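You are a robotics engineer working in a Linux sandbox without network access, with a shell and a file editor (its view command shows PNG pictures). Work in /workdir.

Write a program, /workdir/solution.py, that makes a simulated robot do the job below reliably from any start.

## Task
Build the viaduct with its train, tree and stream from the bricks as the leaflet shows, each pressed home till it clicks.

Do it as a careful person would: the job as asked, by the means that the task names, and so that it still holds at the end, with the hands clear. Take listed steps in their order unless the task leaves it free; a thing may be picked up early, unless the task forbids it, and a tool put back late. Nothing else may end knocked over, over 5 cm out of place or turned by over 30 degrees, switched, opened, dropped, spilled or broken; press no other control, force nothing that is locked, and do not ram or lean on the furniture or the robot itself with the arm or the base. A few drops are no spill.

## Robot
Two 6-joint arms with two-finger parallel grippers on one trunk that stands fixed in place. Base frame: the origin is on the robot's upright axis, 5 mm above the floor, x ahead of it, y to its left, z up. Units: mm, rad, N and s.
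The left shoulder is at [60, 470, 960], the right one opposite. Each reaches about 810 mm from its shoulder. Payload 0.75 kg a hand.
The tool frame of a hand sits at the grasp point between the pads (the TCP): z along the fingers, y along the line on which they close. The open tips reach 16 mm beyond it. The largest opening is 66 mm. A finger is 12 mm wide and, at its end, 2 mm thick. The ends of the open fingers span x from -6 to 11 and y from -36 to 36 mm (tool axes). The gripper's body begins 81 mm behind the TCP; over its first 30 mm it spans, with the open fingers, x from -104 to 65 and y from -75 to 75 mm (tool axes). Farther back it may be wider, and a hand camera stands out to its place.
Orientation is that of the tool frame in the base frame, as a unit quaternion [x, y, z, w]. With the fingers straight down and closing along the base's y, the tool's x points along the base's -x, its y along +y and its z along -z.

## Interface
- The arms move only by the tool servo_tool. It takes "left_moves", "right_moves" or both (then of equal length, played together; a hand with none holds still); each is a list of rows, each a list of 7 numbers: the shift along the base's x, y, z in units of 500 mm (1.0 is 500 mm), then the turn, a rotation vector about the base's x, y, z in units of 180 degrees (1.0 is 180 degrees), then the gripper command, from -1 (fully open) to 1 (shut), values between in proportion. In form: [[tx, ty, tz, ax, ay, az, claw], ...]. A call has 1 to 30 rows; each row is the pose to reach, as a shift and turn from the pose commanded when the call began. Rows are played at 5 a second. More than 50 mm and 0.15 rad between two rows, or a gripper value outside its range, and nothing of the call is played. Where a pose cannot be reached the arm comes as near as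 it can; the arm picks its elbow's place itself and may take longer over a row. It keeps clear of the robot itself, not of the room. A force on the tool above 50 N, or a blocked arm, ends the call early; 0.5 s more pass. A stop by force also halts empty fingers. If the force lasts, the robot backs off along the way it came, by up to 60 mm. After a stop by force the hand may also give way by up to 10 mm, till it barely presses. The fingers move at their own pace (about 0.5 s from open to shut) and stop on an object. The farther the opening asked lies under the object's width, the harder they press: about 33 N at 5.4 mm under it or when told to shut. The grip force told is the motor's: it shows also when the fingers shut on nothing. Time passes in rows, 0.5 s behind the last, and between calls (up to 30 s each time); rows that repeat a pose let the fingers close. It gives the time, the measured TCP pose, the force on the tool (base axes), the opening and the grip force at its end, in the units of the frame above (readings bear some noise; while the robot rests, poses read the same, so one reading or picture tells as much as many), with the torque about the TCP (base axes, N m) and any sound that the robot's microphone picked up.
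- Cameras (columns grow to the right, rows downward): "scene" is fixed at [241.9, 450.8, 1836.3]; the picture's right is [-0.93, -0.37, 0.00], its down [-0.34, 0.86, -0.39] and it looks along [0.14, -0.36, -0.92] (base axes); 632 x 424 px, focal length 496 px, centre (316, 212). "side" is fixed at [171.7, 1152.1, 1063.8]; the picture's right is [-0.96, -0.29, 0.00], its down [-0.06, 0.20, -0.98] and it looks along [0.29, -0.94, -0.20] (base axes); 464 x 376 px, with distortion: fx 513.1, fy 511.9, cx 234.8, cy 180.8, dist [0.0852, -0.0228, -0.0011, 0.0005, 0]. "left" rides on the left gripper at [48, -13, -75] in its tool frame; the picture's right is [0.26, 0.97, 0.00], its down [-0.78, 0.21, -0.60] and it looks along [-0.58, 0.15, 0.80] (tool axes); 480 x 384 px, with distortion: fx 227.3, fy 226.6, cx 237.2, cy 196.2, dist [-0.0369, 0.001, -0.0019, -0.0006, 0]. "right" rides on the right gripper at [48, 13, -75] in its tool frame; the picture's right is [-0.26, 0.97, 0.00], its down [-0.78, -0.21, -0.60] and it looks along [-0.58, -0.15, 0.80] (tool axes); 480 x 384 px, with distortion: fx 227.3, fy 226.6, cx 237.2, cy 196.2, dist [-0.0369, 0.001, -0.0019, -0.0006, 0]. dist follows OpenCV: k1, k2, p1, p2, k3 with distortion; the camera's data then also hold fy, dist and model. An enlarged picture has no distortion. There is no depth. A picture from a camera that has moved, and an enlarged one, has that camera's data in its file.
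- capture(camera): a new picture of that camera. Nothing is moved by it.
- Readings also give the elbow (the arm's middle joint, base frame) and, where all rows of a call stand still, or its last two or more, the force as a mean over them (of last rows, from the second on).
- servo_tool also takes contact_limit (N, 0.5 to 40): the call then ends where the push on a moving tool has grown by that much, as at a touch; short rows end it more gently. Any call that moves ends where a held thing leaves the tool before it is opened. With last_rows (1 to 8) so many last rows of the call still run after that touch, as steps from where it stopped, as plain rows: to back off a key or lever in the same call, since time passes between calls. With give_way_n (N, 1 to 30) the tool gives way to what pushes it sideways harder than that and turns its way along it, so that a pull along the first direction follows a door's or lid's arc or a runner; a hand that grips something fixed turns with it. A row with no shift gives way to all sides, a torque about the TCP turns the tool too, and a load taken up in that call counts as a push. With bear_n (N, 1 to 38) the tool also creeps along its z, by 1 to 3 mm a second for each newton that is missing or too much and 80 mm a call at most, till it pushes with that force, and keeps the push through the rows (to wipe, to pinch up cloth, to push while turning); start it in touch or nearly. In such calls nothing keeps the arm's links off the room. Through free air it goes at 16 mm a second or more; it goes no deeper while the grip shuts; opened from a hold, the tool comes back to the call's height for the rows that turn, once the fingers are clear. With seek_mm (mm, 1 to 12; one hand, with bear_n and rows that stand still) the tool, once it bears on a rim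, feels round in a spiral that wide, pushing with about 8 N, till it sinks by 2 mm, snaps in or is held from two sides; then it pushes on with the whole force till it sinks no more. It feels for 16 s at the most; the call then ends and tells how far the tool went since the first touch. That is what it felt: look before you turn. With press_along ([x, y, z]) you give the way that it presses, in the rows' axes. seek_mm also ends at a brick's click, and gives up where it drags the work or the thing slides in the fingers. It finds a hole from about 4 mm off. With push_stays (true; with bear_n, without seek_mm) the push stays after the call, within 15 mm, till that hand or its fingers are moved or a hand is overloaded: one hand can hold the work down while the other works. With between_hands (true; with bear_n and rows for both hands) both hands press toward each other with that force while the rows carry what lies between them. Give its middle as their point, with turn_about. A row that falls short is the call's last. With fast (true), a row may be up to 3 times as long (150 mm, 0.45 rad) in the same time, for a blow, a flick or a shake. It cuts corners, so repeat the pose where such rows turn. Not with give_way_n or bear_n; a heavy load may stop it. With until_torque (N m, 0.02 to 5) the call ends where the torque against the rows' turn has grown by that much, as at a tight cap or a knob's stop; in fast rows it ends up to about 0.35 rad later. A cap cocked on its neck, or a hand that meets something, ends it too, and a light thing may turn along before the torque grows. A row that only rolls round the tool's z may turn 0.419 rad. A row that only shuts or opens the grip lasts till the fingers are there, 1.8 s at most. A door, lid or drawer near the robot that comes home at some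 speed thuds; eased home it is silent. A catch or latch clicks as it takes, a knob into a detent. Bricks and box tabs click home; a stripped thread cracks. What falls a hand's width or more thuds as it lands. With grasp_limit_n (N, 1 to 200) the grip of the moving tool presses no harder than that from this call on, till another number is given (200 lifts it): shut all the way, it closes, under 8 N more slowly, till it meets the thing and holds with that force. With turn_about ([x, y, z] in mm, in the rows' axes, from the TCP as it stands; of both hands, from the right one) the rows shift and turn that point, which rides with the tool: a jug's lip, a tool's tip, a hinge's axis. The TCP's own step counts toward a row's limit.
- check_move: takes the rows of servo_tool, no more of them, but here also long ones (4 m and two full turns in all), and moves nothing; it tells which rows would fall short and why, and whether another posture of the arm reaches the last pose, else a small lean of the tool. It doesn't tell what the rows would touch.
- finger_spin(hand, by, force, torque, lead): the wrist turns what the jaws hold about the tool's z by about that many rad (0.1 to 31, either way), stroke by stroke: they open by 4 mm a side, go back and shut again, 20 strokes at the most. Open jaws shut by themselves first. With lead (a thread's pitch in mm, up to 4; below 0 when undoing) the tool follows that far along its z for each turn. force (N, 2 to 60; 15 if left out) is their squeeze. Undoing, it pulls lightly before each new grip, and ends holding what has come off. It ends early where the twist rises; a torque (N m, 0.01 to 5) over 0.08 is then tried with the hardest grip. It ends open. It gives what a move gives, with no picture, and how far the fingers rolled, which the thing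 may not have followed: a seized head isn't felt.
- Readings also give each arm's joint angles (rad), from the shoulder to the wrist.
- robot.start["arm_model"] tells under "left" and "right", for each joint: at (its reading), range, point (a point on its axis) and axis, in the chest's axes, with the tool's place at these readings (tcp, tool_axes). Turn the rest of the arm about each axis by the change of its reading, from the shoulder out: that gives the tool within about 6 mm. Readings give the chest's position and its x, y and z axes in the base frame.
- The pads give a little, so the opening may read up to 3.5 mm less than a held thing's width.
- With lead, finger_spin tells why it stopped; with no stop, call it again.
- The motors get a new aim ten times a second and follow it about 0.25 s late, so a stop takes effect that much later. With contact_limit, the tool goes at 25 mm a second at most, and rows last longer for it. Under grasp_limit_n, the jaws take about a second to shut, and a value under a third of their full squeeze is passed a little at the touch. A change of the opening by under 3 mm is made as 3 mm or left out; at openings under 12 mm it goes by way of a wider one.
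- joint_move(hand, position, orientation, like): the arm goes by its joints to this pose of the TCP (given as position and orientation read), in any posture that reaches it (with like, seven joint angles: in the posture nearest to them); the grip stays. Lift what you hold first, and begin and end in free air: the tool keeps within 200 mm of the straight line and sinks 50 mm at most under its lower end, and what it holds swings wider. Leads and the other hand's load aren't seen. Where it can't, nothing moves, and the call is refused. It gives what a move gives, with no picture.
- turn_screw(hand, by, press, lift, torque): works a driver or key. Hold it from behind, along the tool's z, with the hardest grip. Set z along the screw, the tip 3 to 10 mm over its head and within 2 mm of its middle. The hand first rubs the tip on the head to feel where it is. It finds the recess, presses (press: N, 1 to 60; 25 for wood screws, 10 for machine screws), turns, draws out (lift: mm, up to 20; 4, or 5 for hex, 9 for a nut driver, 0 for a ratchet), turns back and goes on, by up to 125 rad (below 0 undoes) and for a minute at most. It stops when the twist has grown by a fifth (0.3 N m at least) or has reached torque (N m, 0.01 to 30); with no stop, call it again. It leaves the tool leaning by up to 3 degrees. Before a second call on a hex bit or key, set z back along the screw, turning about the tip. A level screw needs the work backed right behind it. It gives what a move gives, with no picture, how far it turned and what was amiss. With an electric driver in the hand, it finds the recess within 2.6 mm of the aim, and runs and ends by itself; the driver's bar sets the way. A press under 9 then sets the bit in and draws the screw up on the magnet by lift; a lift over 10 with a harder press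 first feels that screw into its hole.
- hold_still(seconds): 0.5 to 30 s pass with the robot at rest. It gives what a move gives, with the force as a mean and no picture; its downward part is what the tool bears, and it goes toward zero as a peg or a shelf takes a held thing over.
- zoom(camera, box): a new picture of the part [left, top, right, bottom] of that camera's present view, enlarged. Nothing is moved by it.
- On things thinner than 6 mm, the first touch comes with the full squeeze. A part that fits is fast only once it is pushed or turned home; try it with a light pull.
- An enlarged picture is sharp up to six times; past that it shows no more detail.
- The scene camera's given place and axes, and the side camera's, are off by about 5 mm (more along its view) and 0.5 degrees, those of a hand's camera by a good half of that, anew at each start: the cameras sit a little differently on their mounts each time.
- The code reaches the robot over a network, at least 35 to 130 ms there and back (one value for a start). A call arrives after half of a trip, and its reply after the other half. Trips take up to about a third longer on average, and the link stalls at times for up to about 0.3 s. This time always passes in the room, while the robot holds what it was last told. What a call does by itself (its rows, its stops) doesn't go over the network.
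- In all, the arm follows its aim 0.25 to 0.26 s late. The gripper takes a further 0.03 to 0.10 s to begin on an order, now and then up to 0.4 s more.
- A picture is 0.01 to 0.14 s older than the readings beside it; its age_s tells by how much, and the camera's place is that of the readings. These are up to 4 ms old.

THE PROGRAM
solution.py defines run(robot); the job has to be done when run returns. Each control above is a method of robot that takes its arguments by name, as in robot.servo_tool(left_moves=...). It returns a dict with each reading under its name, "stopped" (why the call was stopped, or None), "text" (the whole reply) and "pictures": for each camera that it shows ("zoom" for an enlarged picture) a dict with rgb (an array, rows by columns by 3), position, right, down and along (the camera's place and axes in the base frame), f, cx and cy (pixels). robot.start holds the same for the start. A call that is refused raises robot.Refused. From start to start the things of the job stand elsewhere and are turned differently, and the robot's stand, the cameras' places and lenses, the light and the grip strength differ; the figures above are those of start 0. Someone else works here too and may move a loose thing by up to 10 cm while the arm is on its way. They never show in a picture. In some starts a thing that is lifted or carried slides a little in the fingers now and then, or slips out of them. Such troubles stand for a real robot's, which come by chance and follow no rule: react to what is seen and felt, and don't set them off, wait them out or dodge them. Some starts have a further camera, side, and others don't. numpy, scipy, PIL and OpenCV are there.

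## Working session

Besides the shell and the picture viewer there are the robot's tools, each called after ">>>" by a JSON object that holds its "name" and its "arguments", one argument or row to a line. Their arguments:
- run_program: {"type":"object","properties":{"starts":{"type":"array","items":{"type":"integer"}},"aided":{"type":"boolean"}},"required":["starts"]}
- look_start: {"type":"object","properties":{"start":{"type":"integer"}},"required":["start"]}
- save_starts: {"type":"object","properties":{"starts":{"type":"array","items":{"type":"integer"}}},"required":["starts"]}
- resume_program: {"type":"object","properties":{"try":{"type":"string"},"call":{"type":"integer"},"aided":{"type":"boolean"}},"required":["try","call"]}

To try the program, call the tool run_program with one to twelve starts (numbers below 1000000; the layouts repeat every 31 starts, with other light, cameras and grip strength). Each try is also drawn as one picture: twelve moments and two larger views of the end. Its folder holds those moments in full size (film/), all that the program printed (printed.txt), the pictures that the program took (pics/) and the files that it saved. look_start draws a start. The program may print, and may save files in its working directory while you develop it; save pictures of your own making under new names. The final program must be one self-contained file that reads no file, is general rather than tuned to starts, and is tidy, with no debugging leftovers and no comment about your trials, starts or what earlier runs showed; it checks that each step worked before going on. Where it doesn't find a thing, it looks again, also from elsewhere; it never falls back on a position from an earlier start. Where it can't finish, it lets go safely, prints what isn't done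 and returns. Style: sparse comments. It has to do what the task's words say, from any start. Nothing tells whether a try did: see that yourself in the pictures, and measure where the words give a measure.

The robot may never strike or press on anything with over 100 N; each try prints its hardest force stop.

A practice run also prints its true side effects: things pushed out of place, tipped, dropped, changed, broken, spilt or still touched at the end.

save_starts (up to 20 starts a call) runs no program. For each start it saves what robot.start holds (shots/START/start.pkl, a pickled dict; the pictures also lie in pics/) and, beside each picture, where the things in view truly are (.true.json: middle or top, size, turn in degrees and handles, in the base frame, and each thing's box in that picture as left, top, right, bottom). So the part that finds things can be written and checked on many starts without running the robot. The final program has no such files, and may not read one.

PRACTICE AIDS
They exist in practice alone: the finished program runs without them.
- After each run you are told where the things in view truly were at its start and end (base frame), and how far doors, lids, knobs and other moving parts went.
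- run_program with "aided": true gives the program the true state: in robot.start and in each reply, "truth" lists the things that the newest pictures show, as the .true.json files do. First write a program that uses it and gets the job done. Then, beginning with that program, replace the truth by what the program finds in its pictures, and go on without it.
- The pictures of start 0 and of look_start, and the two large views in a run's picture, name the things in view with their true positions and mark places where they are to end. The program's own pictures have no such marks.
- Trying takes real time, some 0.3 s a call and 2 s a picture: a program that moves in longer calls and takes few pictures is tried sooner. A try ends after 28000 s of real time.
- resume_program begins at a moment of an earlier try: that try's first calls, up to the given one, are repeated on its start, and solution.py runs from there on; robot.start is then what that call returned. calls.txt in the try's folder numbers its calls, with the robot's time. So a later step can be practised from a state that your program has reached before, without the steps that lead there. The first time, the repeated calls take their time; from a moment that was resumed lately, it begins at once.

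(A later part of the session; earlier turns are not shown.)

```bash
cd /workdir && cat src/b_vision.py src/c_arm.py
```

```text
# ---------------------------------------------------------------- pictures

class View:
    """One undistorted picture with its camera."""

    def __init__(self, picture):
        self.rgb = picture["rgb"]
        self.K = np.array([[picture["f"], 0, picture["cx"] - 0.5],
                           [0, picture.get("fy", picture["f"]), picture["cy"] - 0.5], [0, 0, 1]])
        if "dist" in picture:
            self.rgb = cv2.undistort(self.rgb, self.K, np.array(picture["dist"], float))
        axes = np.c_[picture["right"], picture["down"], picture["along"]]
        self.T = pose(Rotation.from_matrix(axes).as_matrix(), picture["position"])
        self.log = np.log(self.rgb.astype(np.float32) + 15)
        self.size = np.array(self.rgb.shape[1::-1])
        self.clear = np.ones(self.rgb.shape[:2], np.float32)

    def pixels(self, points):
        return points[..., :2] / np.maximum(points[..., 2:], 1) * np.diag(self.K)[:2] + self.K[:2, 2]

    def on_plane(self, M, pixels, z):
        """Where pixels lie at height z of a frame whose pose in the camera is M."""
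        C = inv(M)
        rays = np.c_[pixels, np.ones(len(pixels))] @ (C[:3, :3] @ np.linalg.inv(self.K)).T
        return C[:3, 3] + rays * (z - C[2, 3]) / np.minimum(rays[:, 2:], -1e-3)

    def shows(self, points):
        return (sample(self.clear, self.pixels(points)) > 0.99) & (points[..., 2] > 20)

    def from_above(self, image, M, z, low, high, step):
        H = self.K @ M[:3] @ np.array([[step, 0, low[0]], [0, step, low[1]], [0, 0, z], [0, 0, 1]])
        size = tuple(int(n) for n in (np.array(high) - low) / step)
        return cv2.warpPerspective(image, H, size, flags=cv2.INTER_LINEAR | cv2.WARP_INVERSE_MAP,
                                   borderMode=cv2.BORDER_REPLICATE)

    def rings(self, M, z, low, high, step=1 / 3, least=0.45):
        """Tops of studs at height z within a rectangle of the frame M: places and strengths."""
        score = ring_score(self.from_above(self.log, M, z, low, high, step), step)
        highest = cv2.dilate(score, np.ones((int(10 / step) | 1,) * 2, np.uint8))
        j, i = np.array(np.nonzero(((score >= highest) & (score > least))[1:-1, 1:-1])) + 1
        x = i + vertex(score[j, i - 1], score[j, i], score[j, i + 1])
        y = j + vertex(score[j - 1, i], score[j, i], score[j + 1, i])
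        points = np.c_[x * step + low[0], y * step + low[1], np.full(len(x), z)]
        whole = self.shows(carry(M, rims(points))).all(1)
        return points[whole], score[j, i][whole]

    def edge_near(self, pixels, normals, reach):
        """For each pixel, how far along its normal the best edge lies, and how strong it is."""
        offsets = np.arange(-reach - 1, reach + 1.1, 0.5)
        line = pixels[:, None] + offsets[:, None] * normals[:, None]
        sideways = normals[:, None, ::-1] * (1, -1)
        profile = sum(sample(self.log, line + k * sideways) for k in (-2, -1, 0, 1, 2)) / 5
        strength = norm(profile[:, 3:] - profile[:, :-3])
        offsets = (offsets[3:] + offsets[:-3]) / 2
        inner = strength[:, 1:-1]
        peak = (inner >= strength[:, :-2]) & (inner >= strength[:, 2:])
        best = (peak * inner * np.exp(-(offsets[1:-1] / reach) ** 2)).argmax(1)
        rows = np.arange(len(best))
        fine = vertex(*(strength[rows, best + k] for k in range(3)))
        return offsets[best + 1] + 0.5 * np.clip(fine, -1, 1), (peak * inner)[rows, best]


def sample(image, pixels):
    at = np.asarray(pixels, np.float32).reshape(-1, 2)
    parts = [cv2.remap(image, at[None, k:k + 30000], None, cv2.INTER_LINEAR)[0]
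             for k in range(0, len(at), 30000)]
    values = np.concatenate(parts) if parts else np.zeros(0)
    return values.reshape(np.shape(pixels)[:-1] + image.shape[2:])


def vertex(before, at, after):
    return (after - before) / (2 * (2 * at - before - after) + 1e-9)


def rims(studs):
    return studs[:, None] + STUD_RADII[0] * np.array([[1, 0, 0], [-1, 0, 0], [0, 1, 0], [0, -1, 0]])


def ring_score(image, step):
    """How well the edges round each pixel run along the two circles of a stud's top."""
    image = cv2.GaussianBlur(image, (0, 0), 0.7)
    gx = cv2.Sobel(image, cv2.CV_32F, 1, 0, scale=1 / (8 * step))
    gy = cv2.Sobel(image, cv2.CV_32F, 0, 1, scale=1 / (8 * step))
    xx, yy, xy = (cv2.transform(a * b, np.ones((1, 3))) for a, b in ((gx, gx), (gy, gy), (gx, gy)))
    size = np.sqrt(xx + yy + 1e-6)
    scale = size * (size / 2 + cv2.GaussianBlur(size, (0, 0), 2 / step) / 2 + 0.02)
    y, x = np.mgrid[-int(6 / step):int(6 / step) + 1, -int(6 / step):int(6 / step) + 1] * step
    weight = sum(np.exp(-0.5 * ((np.hypot(x, y) - r) / 0.3) ** 2) / r for r in STUD_RADII)
    kernel = weight / weight.sum() * np.exp(2j * np.arctan2(y, x))
    return (cv2.filter2D((xx - yy) / scale, -1, kernel.real.copy())
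            + cv2.filter2D(2 * xy / scale, -1, kernel.imag.copy()))


def normals_of(view, M, points, directions):
    pixels = view.pixels(carry(M, points))
    ahead = view.pixels(carry(M, points + 0.1 * directions)) - pixels
    return pixels, ahead[:, ::-1] * (-1, 1) / (norm(ahead)[:, None] + 1e-12)


def stud_marks(studs, pixels):
    """Marks are rows of: point of the model, pixel, normal, spread in mm."""
    return np.vstack([np.c_[studs, pixels, np.tile(n + (0.08,), (len(studs), 1))] for n in ((1, 0), (0, 1))])


def edge_marks(view, M, points, directions, reach):
    if not len(points):
        return np.zeros((0, 8))
    pixels, normals = normals_of(view, M, points, directions)
    per_mm = view.K[0, 0] / np.median(carry(M, points)[:, 2])
    offsets, strength = view.edge_near(pixels, normals, max(2.0, round(reach * per_mm)))
    marks = np.c_[points, pixels + offsets[:, None] * normals, normals, np.full(len(points), 0.2)]
    return marks[strength > 0.03]


def misfit(view, M, marks):
    """By how many mm each mark misses."""
    seen = carry(M, marks[:, :3])
    return ((view.pixels(seen) - marks[:, 3:5]) * marks[:, 5:7]).sum(1) * seen[:, 2] / view.K[0, 0]


def fit_pose(view, M, marks, prior, start=None, widths=(20, 8, 4, 2.5, 2.5, 2.5)):
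    """The twist that brings a model at M onto its marks, given its prior covariance; and its covariance."""
    six = np.zeros(6) if start is None else start.copy()
    known = np.linalg.inv(prior)
    for width in widths:
        miss = misfit(view, M @ twist(six), marks)
        J = np.array([misfit(view, M @ twist(six + d), marks) - miss for d in np.eye(6) * 1e-4]).T * 1e4
        weight = 1 / (marks[:, 7] ** 2 + (miss / width) ** 2)
        covariance = np.linalg.inv(known + J.T * weight @ J)
        six -= covariance @ (known @ six + J.T @ (weight * miss))
    return six, covariance


def spread(*sigmas):
    return np.diag(np.square(sigmas))


def finger_outline(opening):
    """Points and directions of the fingers' outline in the tip frame, the fingers to their left."""
    lines = []
    for side in (-1, 1):
        y = opening / 2
        corners = np.array([[9.65, y + 13.38, -25], [4.95, y + 1.43, 0], [4.95, y - 0.15, 0],
                            [-4.95, y - 0.15, 0], [-11.97, y + 1.79, -20]]) * (1, side, 1)
        for a, b in ((0, 1), (2, 3), (3, 4)):
            points, directions = along(corners[a], corners[b], norm(corners[a] - corners[b]) / 12)
            lines.append((points, directions * side))
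    return tuple(np.vstack(part) for part in zip(*lines))


def locate_fingers(view, mount, opening):
    """The camera's true pose in the tip frame, and the share of the fingers' outline that fits it."""
    points, directions = finger_outline(opening)
    M, best = inv(mount), np.zeros(3)
    grey = view.rgb.max(2).astype(np.float32) ** 0.5
    for step, count in ((2.0, 9), (0.6, 4)):
        normals = normals_of(view, M @ shift(*best), points, directions)[1] * 2 * step
        blurred = cv2.GaussianBlur(grey, (0, 0), 1.5 * step)
        shifts = best + grid(*[np.arange(-count, count + 1) * step] * 3)
        pixels = view.pixels(carry(M, points + shifts[:, None]))
        contrast = sample(blurred, pixels + normals) - sample(blurred, pixels - normals)
        best = shifts[np.minimum(contrast, 4).mean(1).argmax()]
    six = np.r_[best, 0, 0, 0]
    for reach in (1.2, 0.6):
        marks = edge_marks(view, M @ twist(six), points, directions, reach)
        six = fit_pose(view, M, marks, spread(6, 6, 6, 0.002, 0.002, 0.002), six, (4, 2, 1, 0.5))[0]
    M = M @ twist(six)
    return inv(M), np.sum(np.abs(misfit(view, M, marks)) < 0.25) / len(points)


def mask_fingers(view, mount, opening):
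    for side in (-1, 1):
        corners = [(sign * (5.5 + widening * back), side * (opening / 2 + out + leaning * back), -back)
                   for back in (-0.5, 62) for sign in (-1, 1)
                   for out, leaning, widening in ((-0.5, 0.09, 0.36 if sign < 0 else 0.2), (2, 0.55, 0.2))]
        pixels = view.pixels(carry(inv(mount), np.array(corners)))
        cv2.fillConvexPoly(view.clear, cv2.convexHull(pixels.round().astype(np.int32)), 0)


# ---------------------------------------------------------------- arms

class Arm:
    """The kinematics of one arm, as its motors read."""

    def __init__(self, model, chest):
        self.at = np.array(model["at"])[JOINTS]
        self.limits = np.array(model["range"])[JOINTS]
        self.points = carry(chest, np.array(model["point"])[JOINTS])
        axes = np.array(model["axis"])[JOINTS] @ chest[:3, :3].T
        self.axes = axes / norm(axes)[:, None]
        self.home = chest @ pose(Rotation.from_matrix(np.transpose(model["tool_axes"])).as_matrix(), model["tcp"])
        self.shoulder, elbow, wrist = self.points[[1, 2, 4]]
        self.links = norm(np.array([elbow - self.shoulder, wrist - elbow, self.home[:3, 3] - wrist]))
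        self.signs = np.sign([self.axes[0, 2], 1, 1, self.axes[3] @ (wrist - elbow), 1,
                              self.axes[5] @ self.home[:3, 2]])
        self.zero = np.zeros(6)
        self.zero = self.at - self.angles(self.home)

    def frames(self, q):
        T, frames = np.eye(4), []
        for axis, point, turn in zip(self.axes, self.points, q - self.at):
            R = rot(axis * turn)
            T = T @ pose(R, point - R @ point)
            frames.append(T)
        return frames

    def tool(self, q):
        return self.frames(q)[-1] @ self.home

    def jacobian(self, q, point):
        frames = self.frames(q)
        axes = np.array([T[:3, :3] @ axis for T, axis in zip(frames, self.axes)])
        points = np.array([carry(T, p) for T, p in zip(frames, self.points)])
        return np.r_[np.cross(axes, point - points).T, axes.T]

    def angles(self, T):
        """Joint angles, elbow up, for tool poses (any leading shape)."""
        upper, fore, hand = self.links
        x, y, z = np.moveaxis(T[..., :3, 3] - hand * T[..., :3, 2] - self.shoulder, -1, 0)
        swing, far = np.arctan2(y, x), np.sqrt(x * x + y * y + z * z)
        bend = np.arccos(np.clip((far ** 2 - upper ** 2 - fore ** 2) / (2 * upper * fore), -1, 1))
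        lean = np.arctan2(np.hypot(x, y), z) - np.arctan2(fore * np.sin(bend), upper + fore * np.cos(bend))
        c, s, cf, sf = (f(a)[..., None] for a in (swing, lean + bend) for f in (np.cos, np.sin))
        outward, across = c * T[..., 0, :3] + s * T[..., 1, :3], c * T[..., 1, :3] - s * T[..., 0, :3]
        under, ahead = cf * outward - sf * T[..., 2, :3], sf * outward + cf * T[..., 2, :3]
        wrist = (np.arctan2(across[..., 2], under[..., 2]), np.arccos(np.clip(ahead[..., 2], -1, 1)),
                 np.arctan2(ahead[..., 1], -ahead[..., 0]))
        return np.stack((swing, lean, bend) + wrist, -1) * self.signs + self.zero

    def room(self, q):
        """The angle left to the nearest joint limit, straight elbow or straight wrist."""
        to_limits = np.minimum(q - self.limits[:, 0], self.limits[:, 1] - q).min(-1)
        return np.minimum(to_limits, np.minimum((q[..., 2] - self.zero[2] - 0.2) / 2, q[..., 4] - 0.2))


class Hand:
    """Moves one hand, and learns from its camera where the fingers truly are."""

    # Unknown errors: offsets and gains of the joints, the arm's seat, the tool, and a rest that changes with posture.
    SIGMAS = np.r_[0.015, 0.015, 0.02, 0.04, 0.04, 0.04, [0.005] * 6,
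                   8, 8, 8, 0.01, 0.01, 0.01, 1, 1, 1, 0.005, 0.005, 0.005, 1, 1, 1, 0.004, 0.004, 0.004]

    def __init__(self, robot, side):
        self.robot, self.side = robot, side
        start = robot.start
        self.arm = Arm(start["arm_model"][side], pose(np.eye(3), start["chest position"]))
        self.errors, self.doubt = np.zeros(len(self.SIGMAS)), spread(*self.SIGMAS)
        self.read(start)
        self.command = self.arm.tool(self.q)
        self.mount = inv(self.command @ shift(*TIP_IN_TOOL)) @ View(start["pictures"][side]).T
        self.claw, self.last_look = -1.0, self.q
        self.play, self.sense = np.zeros(6), np.zeros(6)
        self.held = self.hold = None

    def read(self, reply):
        self.reply = reply
        q = np.array(reply[self.side + "_joint angles"])[JOINTS]
        p = self.arm.tool(q)[:3, 3]
        J = self.arm.jacobian(q, p)[:3]
        self.q = q + J.T @ np.linalg.solve(J @ J.T + 300 ** 2 * np.eye(3), reply[self.side + "_position"] - p)
        self.opening = reply[self.side + "_gripper_width"]
        self.force = np.array(reply[self.side + "_contact_force"])

    def tip(self, q=None, errors=None):
        q = self.q if q is None else q
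        offsets, gains, seat, tool, rest = (self.errors if errors is None else errors).reshape(5, 6)
        seat = shift(*self.arm.shoulder) @ twist(seat) @ shift(*-self.arm.shoulder)
        T = seat @ self.arm.tool(q + offsets + gains * (q - self.arm.at))
        return T @ shift(*TIP_IN_TOOL) @ twist(tool + rest)

    def angles(self, tip):
        tool = tip @ inv(shift(*TIP_IN_TOOL))
        for _ in range(5):
            q = self.arm.angles(tool)
            tool = tip @ inv(self.tip(q)) @ self.arm.tool(q)
        return self.arm.angles(tool)

    def send(self, commands, claws=None, **options):
        """Plays joint commands as rows."""
        rows = []
        for q, claw in zip(commands, claws or [self.claw] * len(commands)):
            T = self.arm.tool(q)
            turn = rotvec(T[:3, :3] @ self.command[:3, :3].T)
            rows.append(np.r_[(T - self.command)[:3, 3] / 500, turn / np.pi, claw].tolist())
        self.read(self.robot.servo_tool(**{self.side + "_moves": rows}, **options))
        self.command, self.claw = T, claw

    def follow(self, path, **options):
        """Leads each joint along the path by as much as its friction holds it back."""
        middle = self.arm.angles(self.command) - self.q - self.sense * self.play
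        commands, before = [], self.q
        for q in path:
            self.sense = np.where(np.abs(q - before) > 4e-4, np.sign(q - before), self.sense)
            commands.append(q + middle + self.sense * self.play)
            before = q
        for k in range(0, len(commands), 30):
            self.send(commands[k:k + 30], **options)

    def swing(self, *stops, speed=32.0):
        """Goes through joint postures and eases into the last."""
        path = [self.q]
        for q in stops:
            start = path[-1]
            poses = [self.arm.tool(start + (q - start) * t) for t in np.linspace(0, 1, 9)]
            steps = np.array([untwist(inv(a) @ b) for a, b in zip(poses, poses[1:])])
            count = int(np.ceil(8 * max(norm(steps[:, :3]).max() / speed, norm(steps[:, 3:]).max() / 0.11, 1e-3)))
            path += [start + (q - start) * (k + 1) / count for k in range(count)]
        last = path[-1] - path[-2]
        if np.abs(last).max() > 0.02:
            path[-1:] = [path[-1] - part * last for part in (0.35, 0.08, 0)]
        self.follow(path[1:])

    def feel_play(self):
        start, leads = self.arm.angles(self.command), []
        wiggle = np.array([1, -1, 1, 1, -1, 1]) * 0.03
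        for sign in (1, -1):
            self.send([start + sign * part * wiggle for part in (0, 0.6, 0.9, 1, 1)])
            leads.append(self.arm.angles(self.command) - self.q)
        self.play, self.sense = np.abs(leads[0] - leads[1]) / 2, -np.sign(wiggle)

    def open_to(self, opening, **options):
        self.send([self.arm.angles(self.command)], [float(np.clip(1 - 2 * opening / OPEN, -1, 1))], **options)

    def picture(self, box):
        return View(self.robot.zoom(camera=self.side, box=box)["pictures"]["zoom"])

    def camera(self, errors=None):
        return self.tip(errors=errors) @ self.mount

    def expect(self, T):
        """The pose in the camera of a frame T, and how it changes with the arm's errors."""
        fade = np.exp(-norm((self.q - self.last_look) * (1, 1, 1, 0.5, 0.5, 0.2)) / 2)
        keep = np.r_[np.ones(24), np.full(6, fade)]
        self.errors, self.last_look = self.errors * keep, self.q
        self.doubt = self.doubt * np.outer(keep, keep) + spread(*self.SIGMAS) * (1 - keep ** 2)
        M = inv(self.camera()) @ T
        nudges = np.diag(self.SIGMAS) * 0.01
        H = np.array([untwist(inv(M) @ inv(self.camera(self.errors + d)) @ T) for d in nudges]).T
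        return M, H / np.diag(nudges)

    def learn(self, H, prior, six, covariance):
        gain = self.doubt @ H.T @ np.linalg.inv(prior)
        self.errors = self.errors + gain @ six
        self.doubt = self.doubt - gain @ (prior - covariance) @ gain.T


def grip(heading, lean, at=(0, 0, 0)):
    """The tip's pose with the camera toward the heading and the wrist leaning that way."""
    return pose(rot((0, 0, heading)) @ rot((0, lean, 0)) @ np.diag([1.0, -1, -1]), at)
```

```bash
cd /workdir && cat dev/spy.py dev/e3.py; ls runs/006_start3; cat runs/006_start3/printed.txt
```

```text
import pickle, time
np.set_printoptions(suppress=True, linewidth=200, precision=2)
class Spy:
    def __init__(s, robot):
        s.robot = robot; s.start = robot.start; s.Refused = robot.Refused; s.log = [('start', {}, s.pack(robot.start), 0)]
    def pack(s, r):
        r = dict(r); r['pictures'] = {k: {**p, 'rgb': cv2.imencode('.jpg', p['rgb'][..., ::-1], [cv2.IMWRITE_JPEG_QUALITY, 95, cv2.IMWRITE_JPEG_SAMPLING_FACTOR, cv2.IMWRITE_JPEG_SAMPLING_FACTOR_444])[1]} for k, p in r.get('pictures', {}).items()}
        return r
    def __getattr__(s, name):
        def call(**kw):
            t = time.time(); r = getattr(s.robot, name)(**kw); s.log.append((name, kw, s.pack(r), time.time() - t)); return r
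        return call
    def save(s): pickle.dump(s.log, open('log.pkl', 'wb'))
    def peek(s, P, k=6, cam='side'):
        v = View(s.start['pictures'][cam]); u = v.pixels(carry(inv(v.T), np.array(P, float))); h = v.size / k / 2
        try: return s.zoom(camera=cam, box=[int(a) for a in np.r_[u - h, u + h]])
        except s.Refused as e: print('peek', e)
def look(h,piece,box=(90,0,390,240),search=7,free=1.5,others=()):
    v=h.picture(list(box)); mask_fingers(v,h.mount,h.opening)
    M,H=h.expect(piece.T); Q=spread(free,free,0.01,1e-4,1e-4,free*0.015); S=H@h.doubt@H.T+Q+spread(.1,.1,.1,.001,.001,.001)
    six=np.zeros(6); eye=h.camera()[:3,3]
    for it in range(2):
        Mk=M@twist(six)
        R,st=v.rings(Mk,piece.top,-piece.half-search-8,piece.half+search+8)
        studs=piece.studs
        for o in others: studs=studs[~o.hides(eye,carry(piece.T,rims(studs))).any(1)]
        tree=cKDTree(R[:,:2]); sh=grid(*[np.arange(-search,search+.1)]*2)
        d,k=tree.query(studs[:,:2]+sh[:,None]); b=(np.exp(-(d/2.5)**2)*st[k]).sum(1).argmax(); ok=d[b]<4
        marks=stud_marks(studs[ok],v.pixels(carry(Mk,R[k[b][ok]])))
        six,C=fit_pose(v,M,marks,S,six); search=2
    h.learn(H,S,six,C); d=Q@np.linalg.solve(S,six); piece.T=piece.T@flat(d[0],d[1],0,d[5])
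    print(len(h.robot.log)-1,'look',piece.name,ok.sum(),'res %.3f'%np.median(np.abs(misfit(v,M@twist(six),marks))),fmt(six),'moved',fmt(d))
    return v,M@twist(six)
def fmt(s): return np.r_[s[:3],s[3:]/DEG]
def held(h,v,piece,G):
    M=inv(h.mount)@G; six=np.zeros(6); S=spread(2,1,2,.03,.06,.03)
    R,st=v.rings(M,piece.top,-piece.half-8,piece.half+8); d,k=cKDTree(R).query(piece.studs); ok=d<5
    marks=stud_marks(piece.studs[ok],v.pixels(carry(M,R[k[ok]]))); six,C=fit_pose(v,M,marks,S); s0=six
    P,D=piece.edges(inv(M)[:3,3]); vis=v.shows(carry(M@twist(six),P))
    for s in piece.studs: vis&=~blocked(inv(M)[:3,3],P,s-(5,5,STUD),s+(5,5,.3))
    for reach in (1.2,.6):
        em=edge_marks(v,M@twist(six),P[vis],D[vis],reach); six,C=fit_pose(v,M,np.r_[marks,em],S,six,(4,2,1.5))
    print('  held',ok.sum(),fmt(s0),fmt(six),'res',np.median(np.abs(misfit(v,M@twist(six),marks))).round(3),np.median(np.abs(misfit(v,M@twist(six),em))).round(3),len(em))
    return G@twist(six)
def settle(h,T,n=4,tol=.35):
    q=h.angles(T)
    for k in range(n):
        h.swing(q); e=(h.tip()-T)[:3,3]
        print('   settle',e,(h.q-q)*1000,h.force)
        if norm(e)<tol: break
def run(robot):
  robot=Spy(robot)
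  try:
    tr=robot.start['truth']; mk=lambda n,t:Piece(n,flat(*t['centre'][:2],t['foot_top_z'][0],t['yaw']*DEG))
    base=mk('base plate',tr[0]); h=Hand(robot,'left')
    h.swing(h.angles(grip(np.pi/2,0,(369,200,890)))); h.feel_play(); print('play',h.play*1000)
    h.mount,q=locate_fingers(h.picture([100,60,380,284]),h.mount,h.opening); print(h.mount,q)
    look(h,base,(0,0,480,384),25,0.3); look(h,base,(60,0,420,288),7,0.3)
    done=[]
    for p,head,target,gh in ((mk('beige brick',tr[1]),0,shift(0,16,PLATE)@flat(0,0,0,np.pi),9),(mk('deck plate',tr[10]),np.pi,shift(0,16,PLATE+BRICK),1.5)):
        G=grip(head,0,(0,0,gh))
        h.swing(h.angles(shift(z=100)@p.T@G),h.angles(shift(z=35)@p.T@G)); look(h,p)
        settle(h,shift(z=12)@p.T@G,1); look(h,p,(120,0,360,192))
        settle(h,p.T@G); look(h,p,(120,0,360,192))
        hold=inv(h.tip())@p.T
        h.open_to(0); print(h.reply['text'][:330])
        robot.peek(h.tip()[:3,3])
        h.swing(h.angles(shift(z=60)@h.tip()))
        v=h.picture([120,0,360,192]); mask_fingers(v,h.mount,h.opening); hold=held(h,v,p,hold)
        for z in (25,6):
            settle(h,shift(z=z)@base.T@target@inv(hold),1 if z>10 else 3); p.T=h.tip()@hold
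            v,M=look(h,base,others=done+[p]); hold=held(h,v,p,hold)
        settle(h,shift(z=5)@base.T@target@inv(hold)); robot.peek(h.tip()[:3,3])
        c0=h.arm.angles(h.command); J=h.arm.jacobian(h.q,(h.arm.tool(h.q)@shift(*TIP_IN_TOOL))[:3,3])
        for F in (0,3,6,9,13,17,21,25,30):
            h.send([c0-J[2]*F/230e3]*2); p.T=h.tip()@hold
            print('press',F,h.force,h.reply['stopped'],[k for k in h.reply if not k.startswith(('left','right','chest'))],(h.arm.angles(h.command)-h.q)*1000)
            v,M=look(h,base,others=done+[p]); hold=held(h,v,p,hold)
            print('   REL',fmt(untwist(inv(base.T@target)@h.tip()@hold)),fmt(untwist(inv(M@target)@inv(h.mount)@hold)))
            if 'click' in h.reply['text']: print(h.reply['text'][-300:]); break
        robot.peek(h.tip()[:3,3])
        h.send([c0-J[2]*6/230e3]*2); print(h.force); h.open_to(44)
        h.swing(h.angles(shift(z=20)@h.tip())); p.T=base.T@target
        v,M=look(h,base,others=done+[p]); held(h,v,p,inv(h.tip())@base.T@target); done.append(p)
        h.swing(h.angles(shift(z=60)@h.tip())); h.open_to(56)
  finally: robot.save()
calls.txt
film
film.png
log.pkl
pics
printed.txt
solution.py
play [ 1.96 12.45  5.75  4.48  2.11  2.99]
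[[  0.26  -0.78  -0.58  39.63]
 [  0.97   0.21   0.15  -8.81]
 [  0.    -0.6    0.8  -86.82]
 [  0.     0.     0.     1.  ]] 0.9722222222222222
5 look base plate 84 res 0.052 [10.89 -2.53  2.06  0.79 -2.1  -1.05] moved [-0.   -0.01 -0.    0.   -0.   -0.01]
6 look base plate 84 res 0.036 [ 0.07  0.25 -0.41 -0.02 -0.03 -0.  ] moved [ 0.03  0.09 -0.   -0.   -0.   -0.01]
8 look beige brick 4 res 0.027 [ 1.97 -0.8   0.41 -0.1  -0.01  0.14] moved [ 0.76 -0.29  0.    0.    0.    0.08]
   settle [ 0.66 -0.22  0.72] [ 1.5   1.88 -6.82 -4.94  7.38  0.91] [1.2 0.4 2.2]
10 look beige brick 4 res 0.023 [ 0.1   0.01 -0.35  0.    0.03  0.05] moved [ 0.06  0.04 -0.   -0.    0.    0.04]
   settle [-1.57 -0.1  -0.09] [  0.57  -1.41   2.99   2.78   1.73 -10.22] [ 1.2 -1.4  1.6]
   settle [-0.15  0.91 -0.85] [-2.73 -0.14  3.7   2.68 -4.88 -1.22] [-3.5  2.1  2. ]
   settle [-0.48  0.3  -0.94] [ 1.37  0.11  3.69 -4.61 -4.98  8.78] [-3.9  2.1  1.6]
   settle [-1.33 -0.96 -0.85] [ 1.41  0.04  3.34  4.41 -3.19 -1.22] [-4.9  1.2  1.1]
15 look beige brick 3 res 0.028 [ 0.35  0.28 -0.08  0.01  0.03  0.04] moved [ 0.26  0.2  -0.    0.    0.    0.03]
time_s: 16.3
left_position: [482.1, 256.1, 770.3]
left_orientation: [0.753, 0.657, -0.005, 0.022]
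left_contact_force: [-5.7, 2.8, 0.8]
left_torque: [-0.08, -0.13, 0.03]
left_gripper_width: 30.3
left_finger_force: 32.1
left_joint angles: [0.457, 0.668, 0.0, 1.583, 0.035, 0.853, -1.272]
left_elbow: [269.0, 367.0, 1159.0]
right_pos
  held 2 [ 0.05  0.52  0.36 -0.58  0.85  0.78] [-0.15  0.77 -0.69  0.12 -0.51  0.18] res 0.062 0.026 58
   settle [ 1.3  -0.16  2.43] [ -5.75  -9.76   7.76  10.41 -11.44 -19.74] [ 4.9 -3.9 -2. ]
21 look base plate 23 res 0.016 [-0.49  1.16 -0.01 -0.08  0.03  0.01] moved [-0.32  0.78  0.   -0.   -0.    0.  ]
  held 3 [-0.55  0.06  0.14 -0.06  2.06  0.17] [ 0.13  0.06  0.39 -0.04  0.45 -0.07] res 0.029 0.03 63
   settle [-1.52  1.66 -0.82] [  3.45  -2.48   8.45 -10.68  -3.73   5.4 ] [-2.7  3.2  1.6]
   settle [-0.77 -1.43 -0.28] [ 2.1   0.38  0.27  3.52 -3.14  1.4 ] [-5.5  3.7  1.6]
   settle [ 1.22 -0.02 -0.56] [-2.07  2.03 -1.7   0.15 -3.02 -1.6 ] [-2.2  1.4  0.8]
25 look base plate 16 res 0.023 [-0.21 -0.25 -0.07 -0.    0.03  0.05] moved [-0.1  -0.17 -0.   -0.    0.    0.04]
  held 3 [-0.93  0.13 -0.39  0.35  2.07 -0.02] [-0.04  0.03 -0.06  0.1   0.07 -0.1 ] res 0.028 0.032 63
   settle [-0.11  1.51 -0.03] [-2.97  0.79 -1.52  1.41  7.13 -4.5 ] [ 4.2 -3.7 -2.1]
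   settle [-0.65 -1.21  0.26] [ 2.95 -0.94  0.46 -0.29 -1.97  2.5 ] [ 4.3 -5.1 -3. ]
   settle [-0.54 -0.67  0.16] [ 0.49 -1.3   1.57  3.57 -2.43 -2.5 ] [-2.6  2.1  1.3]
   settle [0.19 0.13 0.06] [-0.08 -1.03  1.55 -1.62 -2.53  4.5 ] [-0.9  0.2  1. ]
press 0 [-1.3  0.8  0.4] None ['stopped', 'text', 'time_s', 'truth', 'pictures'] [  4.63   8.62  -7.3  -24.51 -14.51  26.07]
32 look base plate 16 res 0.021 [-0.3   0.05  0.02 -0.02  0.   -0.  ] moved [-0.22  0.05  0.   -0.    0.   -0.  ]
  held 3 [-0.94  0.   -0.4   0.03  2.04  0.17] [0.   0.01 0.03 0.04 0.03 0.03] res 0.041 0.029 63
   REL [-0.11 -0.13  5.07 -0.07  0.09  0.25] [-0.12 -0.13  5.06 -0.08  0.09  0.25]
press 3 [-0.9  0.7  1.9] None ['stopped', 'text', 'time_s', 'truth', 'pictures'] [  5.66  12.19  -4.27 -25.84 -14.36  26.07]
34 look base plate 17 res 0.029 [ 0.03 -0.05 -0.04  0.02  0.01 -0.02] moved [ 0.02 -0.05 -0.    0.    0.   -0.02]
  held 3 [-0.96  0.01 -0.46  0.1   2.01  0.11] [-0.   -0.   -0.02  0.03 -0.    0.  ] res 0.043 0.026 63
   REL [ 0.4  -0.01  4.06  0.11  0.05  0.38] [ 0.4  -0.01  4.08  0.12  0.06  0.38]
press 6 [-3.5  2.2 10.1] None ['stopped', 'text', 'time_s', 'truth', 'pictures'] [  5.51  17.28  -0.81 -27.91 -18.4   26.07]
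36 look base plate 14 res 0.031 [-0.13 -0.38 -0.06 -0.06 -0.    0.15] moved [-0.1  -0.31 -0.   -0.    0.    0.14]
  held 3 [-0.87  0.07 -0.28  0.15  1.98  0.09] [-0.01 -0.02  0.   -0.08  0.03  0.02] res 0.024 0.031 63
   REL [ 0.55  0.55  3.87  0.25 -0.04  0.32] [ 0.55  0.56  3.9   0.22 -0.03  0.32]
press 9 [-3.7  3.3 12.7] None ['stopped', 'text', 'time_s', 'truth', 'pictures'] [  5.48  21.77   5.   -31.93 -23.68  33.07]
38 look base plate 14 res 0.029 [ 0.3  -0.21  0.05 -0.02 -0.02  0.08] moved [ 0.25 -0.18  0.   -0.   -0.    0.08]
  held 3 [-0.62  0.   -0.01 -0.09  1.69 -0.02] [-0.01 -0.01  0.1  -0.09  0.16 -0.06] res 0.018 0.032 63
   REL [ 0.53  1.02  3.98  0.42  0.08 -0.07] [ 0.53  1.02  3.95  0.42  0.07 -0.07]
press 13 [ 1.  -0.8 16.2] None ['stopped', 'text', 'time_s', 'truth', 'pictures'] [  2.19  28.88   9.62 -25.72 -25.29  24.08]
40 look base plate 15 res 0.024 [ 0.21 -0.19 -0.03 -0.03  0.   -0.02] moved [ 0.18 -0.16 -0.   -0.    0.   -0.02]
  held 3 [-0.97 -0.07 -0.27 -0.39  2.18  0.11] [-0.1  -0.13  0.04 -0.53  0.29  0.05] res 0.04 0.035 63
   REL [ 0.56  1.19  3.88 -0.24  0.09  0.1 ] [ 0.56  1.19  3.9  -0.25  0.1   0.1 ]
press 17 [-1.2  1.1 19.9] None ['stopped', 'text', 'time_s', 'truth', 'pictures'] [  3.    36.6   13.27 -26.13 -23.43  21.08]
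42 look base plate 15 res 0.027 [-0.02  0.37 -0.09 -0.   -0.01  0.04] moved [-0.03  0.33 -0.   -0.   -0.    0.04]
  held 3 [-1.06  0.03 -0.45  0.06  2.27  0.2 ] [-0.03 -0.   -0.02  0.02  0.06  0.03] res 0.043 0.033 63
   REL [ 0.56  1.23  3.76 -0.26  0.2   0.32] [ 0.56  1.24  3.81 -0.26  0.2   0.32]
press 21 [-0.6  0.2 24.3] None ['stopped', 'text', 'time_s', 'truth', 'pictures'] [  3.94  44.11  17.38 -29.85 -23.18  26.08]
44 look base plate 15 res 0.034 [ 0.15 -0.16  0.06 -0.01 -0.03  0.03] moved [ 0.13 -0.14  0.   -0.   -0.    0.04]
  held 3 [-1.29 -0.11 -0.41 -0.23  2.7   0.21] [-0.01 -0.01  0.22 -0.02  0.07 -0.04] res 0.053 0.038 63
   REL [ 0.55  1.21  3.83 -0.18  0.38  0.16] [ 0.54  1.21  3.79 -0.18  0.36  0.16]
press 25 [ 0.2 -0.3 24.2] None ['stopped', 'text', 'time_s', 'truth', 'pictures'] [  2.27  49.01  20.12 -25.77 -18.98  23.08]
46 look base plate 14 res 0.022 [-0.12 -0.18 -0.21 -0.01  0.01 -0.03] moved [-0.11 -0.17 -0.   -0.    0.   -0.03]
  held 3 [-1.29 -0.08  0.52 -0.35  2.77  0.3 ] [-0.1  -0.07  1.17 -0.35  0.48  0.05] res 0.064 0.04 63
   REL [ 0.48  1.16  3.53 -0.65  0.72  0.16] [ 0.48  1.16  3.64 -0.66  0.73  0.16]
press 30 [ 0.6 -2.  29.8] None ['stopped', 'text', 'time_s', 'truth', 'pictures'] [  2.17  56.    26.14 -25.82 -18.29  23.09]
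48 look base plate 14 res 0.030 [ 0.07 -0.07 -0.19  0.    0.   -0.06] moved [ 0.06 -0.07 -0.   -0.    0.   -0.06]
  held 3 [-1.29  0.01  0.2   0.29  2.21  0.5 ] [-0.06  0.05  0.9   0.36 -0.25  0.03] res 0.07 0.034 62
   REL [ 0.52  1.22  3.52 -0.24  0.42  0.24] [ 0.52  1.22  3.62 -0.24  0.43  0.24]
[ 0.5 -0.7  1.7]
53 look base plate 26 res 0.034 [-0.02  0.79  0.32  0.04  0.01  0.02] moved [-0.03  0.71  0.    0.    0.    0.02]
  held 3 [  4.42  -1.71   4.1    0.37  -0.3  -10.56] [  4.22  -1.92   4.21  -1.14   0.   -10.45] res 0.178 0.092 93
57 look deck plate 8 res 0.018 [ 0.72 -1.46 -0.18  0.01 -0.1   0.15] moved [ 0.26 -0.64 -0.    0.   -0.    0.14]
   settle [-1.79 -0.92  0.46] [ 1.4  -4.93  7.08  5.96 -3.8  -0.62] [ 1.3 -0.6  2.3]
59 look deck plate 6 res 0.026 [ 0.07 -0.37  0.08  0.05 -0.04 -0.07] moved [ 0.01 -0.25  0.    0.   -0.   -0.08]
   settle [-0.65  1.27  0.28] [-3.55 -0.94  0.2   2.25  4.83 -8.91] [-4.   1.7  2.6]
   settle [ 0.67 -0.17  0.19] [-2.03 -0.25 -0.77  5.1  -1.76 -5.91] [-1.8  0.8  2. ]
   settle [ 0.14 -1.   -0.47] [ 1.42  0.68  0.84  2.24 -4.97  3.09] [ 1.8 -0.5  2. ]
   settle [-0.08 -0.23  0.09] [ 1.12 -0.82  1.   -1.85 -1.74  6.09] [ 0.4 -0.8 -3.8]
64 look deck plate 6 res 0.018 [-0.05  0.36  0.14  0.04 -0.04  0.12] moved [-0.06  0.26  0.    0.   -0.    0.1 ]
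time_s: 51.7
left_position: [433.3, 343.2, 763.3]
left_orientation: [0.78, 0.626, 0.003, 0.021]
left_contact_force: [0.1, -0.5, 0.0]
left_torque: [0.0, -0.16, -0.02]
left_gripper_width: 30.7
left_finger_force: 32.1
left_joint angles: [0.318, 0.499, 0.0, 1.953, 0.03, 0.649, -1.494]
left_elbow: [246.1, 408.9, 1194.9]
right_positio
  held 5 [-0.19 -0.55  0.32 -0.74 -0.2   0.08] [ 0.8  -0.03 -0.41  1.4  -3.36  0.2 ] res 0.082 0.11 69
   settle [ 0.68  0.64 -3.05] [ -2.14  -2.78  16.7   -0.99 -28.64  -0.74] [-4.2  3.8  0.6]
70 look base plate 13 res 0.022 [-0.02  0.07 -0.27 -0.11  0.07 -0.12] moved [ 0.04  0.13 -0.   -0.    0.   -0.11]
  held 7 [-0.92 -0.27  0.75 -1.24  3.17 -0.  ] [-0.56 -0.34  0.03 -1.77  2.34 -0.17] res 0.061 0.116 84
   settle [-0.8  -0.99  2.14] [ 1.39 -1.3  -6.85  3.64 13.06  5.85] [1.1 0.1 5.3]
   settle [ 0.12 -1.25  1.81] [-0.44 -3.19 -2.07  5.7   1.88 -6.15] [ 0.1 -0.5  8.9]
   settle [ 1.03 -1.33  1.62] [ 1.64 -3.85  0.11 -3.28 -4.78 -3.15] [-0.3 -0.7 10. ]
74 look base plate 14 res 0.028 [ 1.11  1.92  0.02 -0.02 -0.06  0.14] moved [ 0.83  1.46  0.   -0.   -0.    0.13]
  held 7 [-0.3   0.05  0.79  0.36  0.34  0.23] [-0.11  0.05  0.4   0.15 -0.33  0.15] res 0.061 0.136 84
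   settle [ 0.45 -1.04  2.75] [-1.25 -6.22 -0.36  5.34  0.66  3.53] [-5.   5.3 14.1]
   settle [ 0.81 -1.1   2.84] [ 1.47 -4.27 -4.21 -2.76  5.1   2.53] [-4.2  4.7 18. ]
   settle [ 1.34 -1.63  2.85] [ 1.17 -4.   -4.82 -1.86  2.6  -4.47] [-1.1  0.3 21.9]
   settle [ 1.36 -1.64  2.62] [-1.63 -5.2  -1.83  5.21 -2.33 -3.47] [ 1.  -0.8 26. ]
press 0 [ 0.4 -1.8 26. ] None ['stopped', 'text', 'time_s', 'truth', 'pictures'] [  3.51  35.65  25.66 -21.63 -31.07  30.37]
81 look base plate 13 res 0.029 [ 1.76  2.15 -0.23 -0.03 -0.01  0.02] moved [ 1.42  1.72 -0.   -0.    0.    0.02]
  held 7 [-0.22  0.    0.6   0.22  0.61  0.02] [-0.   -0.03  0.17 -0.14 -0.03 -0.08] res 0.076 0.121 85
   REL [ 0.19 -0.73  7.9   0.06 -0.71  0.09] [ 0.18 -0.75  7.96  0.07 -0.72  0.09]
press 3 [-0.8  0.9 27.9] None ['stopped', 'text', 'time_s', 'truth', 'pictures'] [  3.61  43.42  24.95 -21.58 -25.87  26.37]
83 look base plate 12 res 0.030 [-0.14 -0.08 -0.07 -0.04 -0.01  0.05] moved [-0.11 -0.06 -0.   -0.    0.    0.04]
  held 7 [-0.21  0.02  0.46  0.14  0.72  0.05] [-0.02  0.01  0.1  -0.06  0.09  0.  ] res 0.053 0.125 85
   REL [ 0.24 -0.72  7.98  0.16 -0.74  0.27] [ 0.24 -0.73  8.01  0.17 -0.75  0.27]
press 6 [-2.   1.3 28.7] None ['stopped', 'text', 'time_s', 'truth', 'pictures'] [  4.75  49.61  26.55 -23.86 -23.6   28.37]
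85 look base plate 12 res 0.028 [-0.15 -0.01 -0.07 -0.02 -0.01 -0.02] moved [-0.13  0.   -0.   -0.   -0.   -0.02]
  held 7 [-0.22  0.02  0.58  0.2   0.74  0.09] [-0.02  0.    0.2  -0.09  0.15 -0.03] res 0.036 0.13 85
   REL [ 0.21 -0.72  7.98  0.05 -0.69  0.29] [ 0.21 -0.72  8.01  0.06 -0.69  0.29]
press 9 [-0.9 -0.4 32.8] None ['stopped', 'text', 'time_s', 'truth', 'pictures'] [  4.75  54.81  29.52 -23.85 -22.1   28.38]
87 look base plate 12 res 0.052 [ 0.04  0.08 -0.24 -0.   -0.02 -0.01] moved [ 0.03  0.08 -0.    0.    0.   -0.01]
  held 7 [-0.22  0.01  0.56  0.24  0.66  0.11] [0.01 0.02 0.13 0.06 0.03 0.05] res 0.058 0.139 85
   REL [ 0.28 -0.7   7.86  0.14 -0.67  0.35] [ 0.28 -0.7   8.    0.13 -0.67  0.35]
press 13 [ 2.4 -2.  33.4] None ['stopped', 'text', 'time_s', 'truth', 'pictures'] [  4.96  62.44  32.66 -24.76 -19.97  28.38]
89 look base plate 12 res 0.040 [ 0.05 -0.09 -0.13 -0.02  0.   -0.02] moved [ 0.05 -0.07 -0.   -0.    0.   -0.02]
  held 7 [-0.26 -0.02  0.87  0.13  0.72  0.02] [ 0.01 -0.02  0.41 -0.11 -0.07 -0.07] res 0.06 0.118 85
   REL [ 0.26 -0.71  7.97  0.05 -0.8   0.35] [ 0.26 -0.71  8.05  0.06 -0.81  0.35]
press 17 [ 0.7 -0.9 32.8] None ['stopped', 'text', 'time_s', 'truth', 'pictures'] [  4.63  69.91  31.28 -23.86  -9.48  26.38]
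91 look base plate 11 res 0.026 [ 0.13 -0.08 -0.1  -0.01  0.01  0.03] moved [ 0.12 -0.07 -0.   -0.    0.    0.03]
  held 7 [0.04 0.02 1.63 0.09 0.71 0.04] [ 0.15  0.02  1.39 -0.05  0.45  0.01] res 0.05 0.115 83
   REL [ 0.24 -0.69  7.95  0.21 -0.5   0.38] [ 0.23 -0.69  7.99  0.21 -0.51  0.38]
press 21 [ 4.1 -4.6 34.4] None ['stopped', 'text', 'time_s', 'truth', 'pictures'] [  4.93  76.41  34.72 -23.74  -7.77  26.38]
93 look base plate 11 res 0.020 [-0.06 -0.02  0.02 -0.01 -0.01  0.02] moved [-0.05 -0.02  0.   -0.   -0.    0.01]
  held 7 [-0.05 -0.02  1.17  0.18  0.29  0.07] [ 0.14 -0.    0.83  0.11 -0.3  -0.02] res 0.06 0.13 83
   REL [ 0.19 -0.71  7.99  0.31 -0.78  0.35] [ 0.19 -0.71  7.98  0.31 -0.77  0.35]
press 25 [ 2.5 -2.8 37. ] None ['stopped', 'text', 'time_s', 'truth', 'pictures'] [  5.65  80.39  39.13 -23.49  -7.59  28.38]
95 look base plate 9 res 0.028 [-0.31 -0.48  0.02 -0.02 -0.03  0.05] moved [-0.28 -0.43  0.   -0.   -0.    0.05]
  held 7 [ 0.15 -0.05  2.01  0.35  0.43  0.16] [ 0.35 -0.05  1.64  0.12 -0.03  0.08] res 0.078 0.127 84
   REL [ 0.17 -0.47  7.97  0.3  -0.64  0.3 ] [ 0.18 -0.47  7.96  0.3  -0.62  0.3 ]
press 30 [ 4.4 -3.6 40.2] None ['stopped', 'text', 'time_s', 'truth', 'pictures'] [  6.36  90.23  44.34 -23.9   -7.51  30.39]
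97 look base plate 9 res 0.029 [-0.16  0.18 -0.03 -0.02 -0.01 -0.08] moved [-0.14  0.16 -0.   -0.   -0.   -0.08]
  held 7 [-0.21  0.01  0.43  0.2   0.42  0.05] [-0.    0.02  0.04  0.03 -0.03 -0.02] res 0.074 0.131 84
   REL [ 0.12 -0.46  8.02  0.32 -0.68  0.31] [ 0.12 -0.47  8.04  0.33 -0.68  0.31]
[ 1.4 -1.6 24.1]
102 look base plate 16 res 0.021 [-0.55 -3.08  0.69 -0.02  0.03  0.37] moved [-0.46 -2.73  0.   -0.    0.    0.38]
  held 2 [ 2.52 -0.71  3.87  0.49 -6.75  9.31] [ 2.47 -0.76  4.15 -1.14 -7.04  9.36] res 0.039 0.158 81
```

```bash
cd /workdir && cat > dev/logv.py <<'EOF'
import pickle, sys, cv2, numpy as np
def load(run):
    return pickle.load(open(f'/workdir/runs/{run}/log.pkl','rb'))
def pic(e,key=None):
    p=e[2]['pictures']; key=key or list(p)[0]; p=dict(p[key]); p['rgb']=cv2.imdecode(p['rgb'],1)[...,::-1].copy(); return p
def montage(ims,cols,w,out,labels=None):
    T=[]
    for k,i in enumerate(ims):
        t=cv2.resize(i,(w,int(w*0.8)),interpolation=cv2.INTER_AREA).copy()
        if labels: cv2.putText(t,str(labels[k]),(4,16),0,0.55,(255,255,0),2)
        T.append(t)
    while len(T)%cols: T.append(T[0]*0)
    cv2.imwrite(out,np.vstack([np.hstack(T[k:k+cols]) for k in range(0,len(T),cols)])[...,::-1])
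if __name__=='__main__':
    L=load(sys.argv[1]); cols=int(sys.argv[2]); w=int(sys.argv[3]); ks=[int(a) for a in sys.argv[4:]]
    montage([pic(L[k])['rgb'] for k in ks],cols,w,'/workdir/pics/m.png',ks)
EOF
python3 -c "
import sys; sys.path.insert(0,'dev')
from logv import *
L=load('006_start3')
print([(i,e[1].get('camera')) for i,e in enumerate(L) if e[0]=='zoom' and e[1]['camera']=='side'])
print(L[47][2]['text'])
print(L[48][2]['text'])
print([ (e[0][:2],round(e[3],1)) for e in L])
"; python3 dev/logv.py 006_start3 2 600 30 49 32 48
```

```text
[(17, 'side'), (30, 'side'), (49, 'side'), (66, 'side'), (79, 'side'), (98, 'side')]
time_s: 36.1
left_position: [380.5, 155.7, 776.8]
left_orientation: [0.709, 0.705, -0.009, 0.013]
left_contact_force: [0.6, -2.0, 29.8]
left_torque: [0.03, 0.11, 0.04]
left_gripper_width: 30.3
left_finger_force: 31.8
left_joint angles: [0.768, 0.599, 0.0, 1.691, 0.024, 0.826, -0.826]
left_elbow: [217.0, 318.1, 1173.9]
right_position: [375.2, -180.5, 980.2]
right_orientation: [-0.003, 1.0, -0.006, -0.005]
right_contact_force: [0.3, -1.3, -0.3]
right_torque: [0.02, 0.05, -0.03]
right_gripper_width: 65.9
right_finger_force: 0.1
right_joint angles: [0.744, 0.265, 0.0, 1.487, 0.0, 1.407, 0.737]
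right_elbow: [159.9, -378.0, 1234.0]
left joints allow a turn about the tool's z of: [2.094, -3.84]
chest position: [-0.2, -0.2, 960.2]
chest axes: [[1.0, 0.0, 0.0003], [0.0, 1.0, 0.0002], [-0.0003, -0.0002, 1.0]]
1.53 times; it has an f, cx and cy of its own
[('st', 0), ('se', 3.6), ('se', 1.3), ('se', 1.7), ('zo', 0.7), ('zo', 0.6), ('zo', 0.7), ('se', 2.2), ('zo', 0.5), ('se', 1.0), ('zo', 0.9), ('se', 0.9), ('se', 0.6), ('se', 0.6), ('se', 0.7), ('zo', 0.6), ('se', 1.9), ('zo', 0.9), ('se', 1.7), ('zo', 0.7), ('se', 2.5), ('zo', 0.6), ('se', 1.6), ('se', 0.9), ('se', 1.3), ('zo', 0.6), ('se', 1.1), ('se', 1.0), ('se', 1.0), ('se', 1.0), ('zo', 0.6), ('se', 1.3), ('zo', 0.9), ('se', 1.4), ('zo', 0.7), ('se', 4.4), ('zo', 1.0), ('se', 8.0), ('zo', 1.2), ('se', 7.7), ('zo', 0.9), ('se', 5.8), ('zo', 1.3), ('se', 5.1), ('zo', 1.1), ('se', 6.6), ('zo', 0.8), ('se', 6.7), ('zo', 1.0), ('zo', 1.6), ('se', 7.2), ('se', 2.0), ('se', 1.7), ('zo', 0.6), ('se', 1.3), ('se', 1.2), ('se', 2.5), ('zo', 0.7), ('se', 1.0), ('zo', 0.6), ('se', 1.2), ('se', 0.6), ('se', 0.7), ('se', 2.5), ('zo', 0.6), ('se', 1.9), ('zo', 0.6), ('se', 2.1), ('zo', 0.6), ('se', 3.7), ('zo', 1.0), ('se', 3.9), ('se', 5.4), ('se', 6.1), ('zo', 1.1), ('se', 7.1), ('se', 4.2), ('se', 3.8), ('se', 5.3), ('zo', 0.9), ('se', 6.5), ('zo', 1.0), ('se', 5.6), ('zo', 0.8), ('se', 6.2), ('zo', 0.9), ('se', 7.2), ('zo', 1.2), ('se', 7.0), ('zo', 0.8), ('se', 5.5), ('zo', 1.0), ('se', 6.9), ('zo', 0.8), ('se', 6.9), ('zo', 1.0), ('se', 7.6), ('zo', 1.3), ('zo', 1.6), ('se', 6.3), ('se', 10.2), ('se', 5.4), ('zo', 0.6), ('se', 1.3), ('se', 1.0)]
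```

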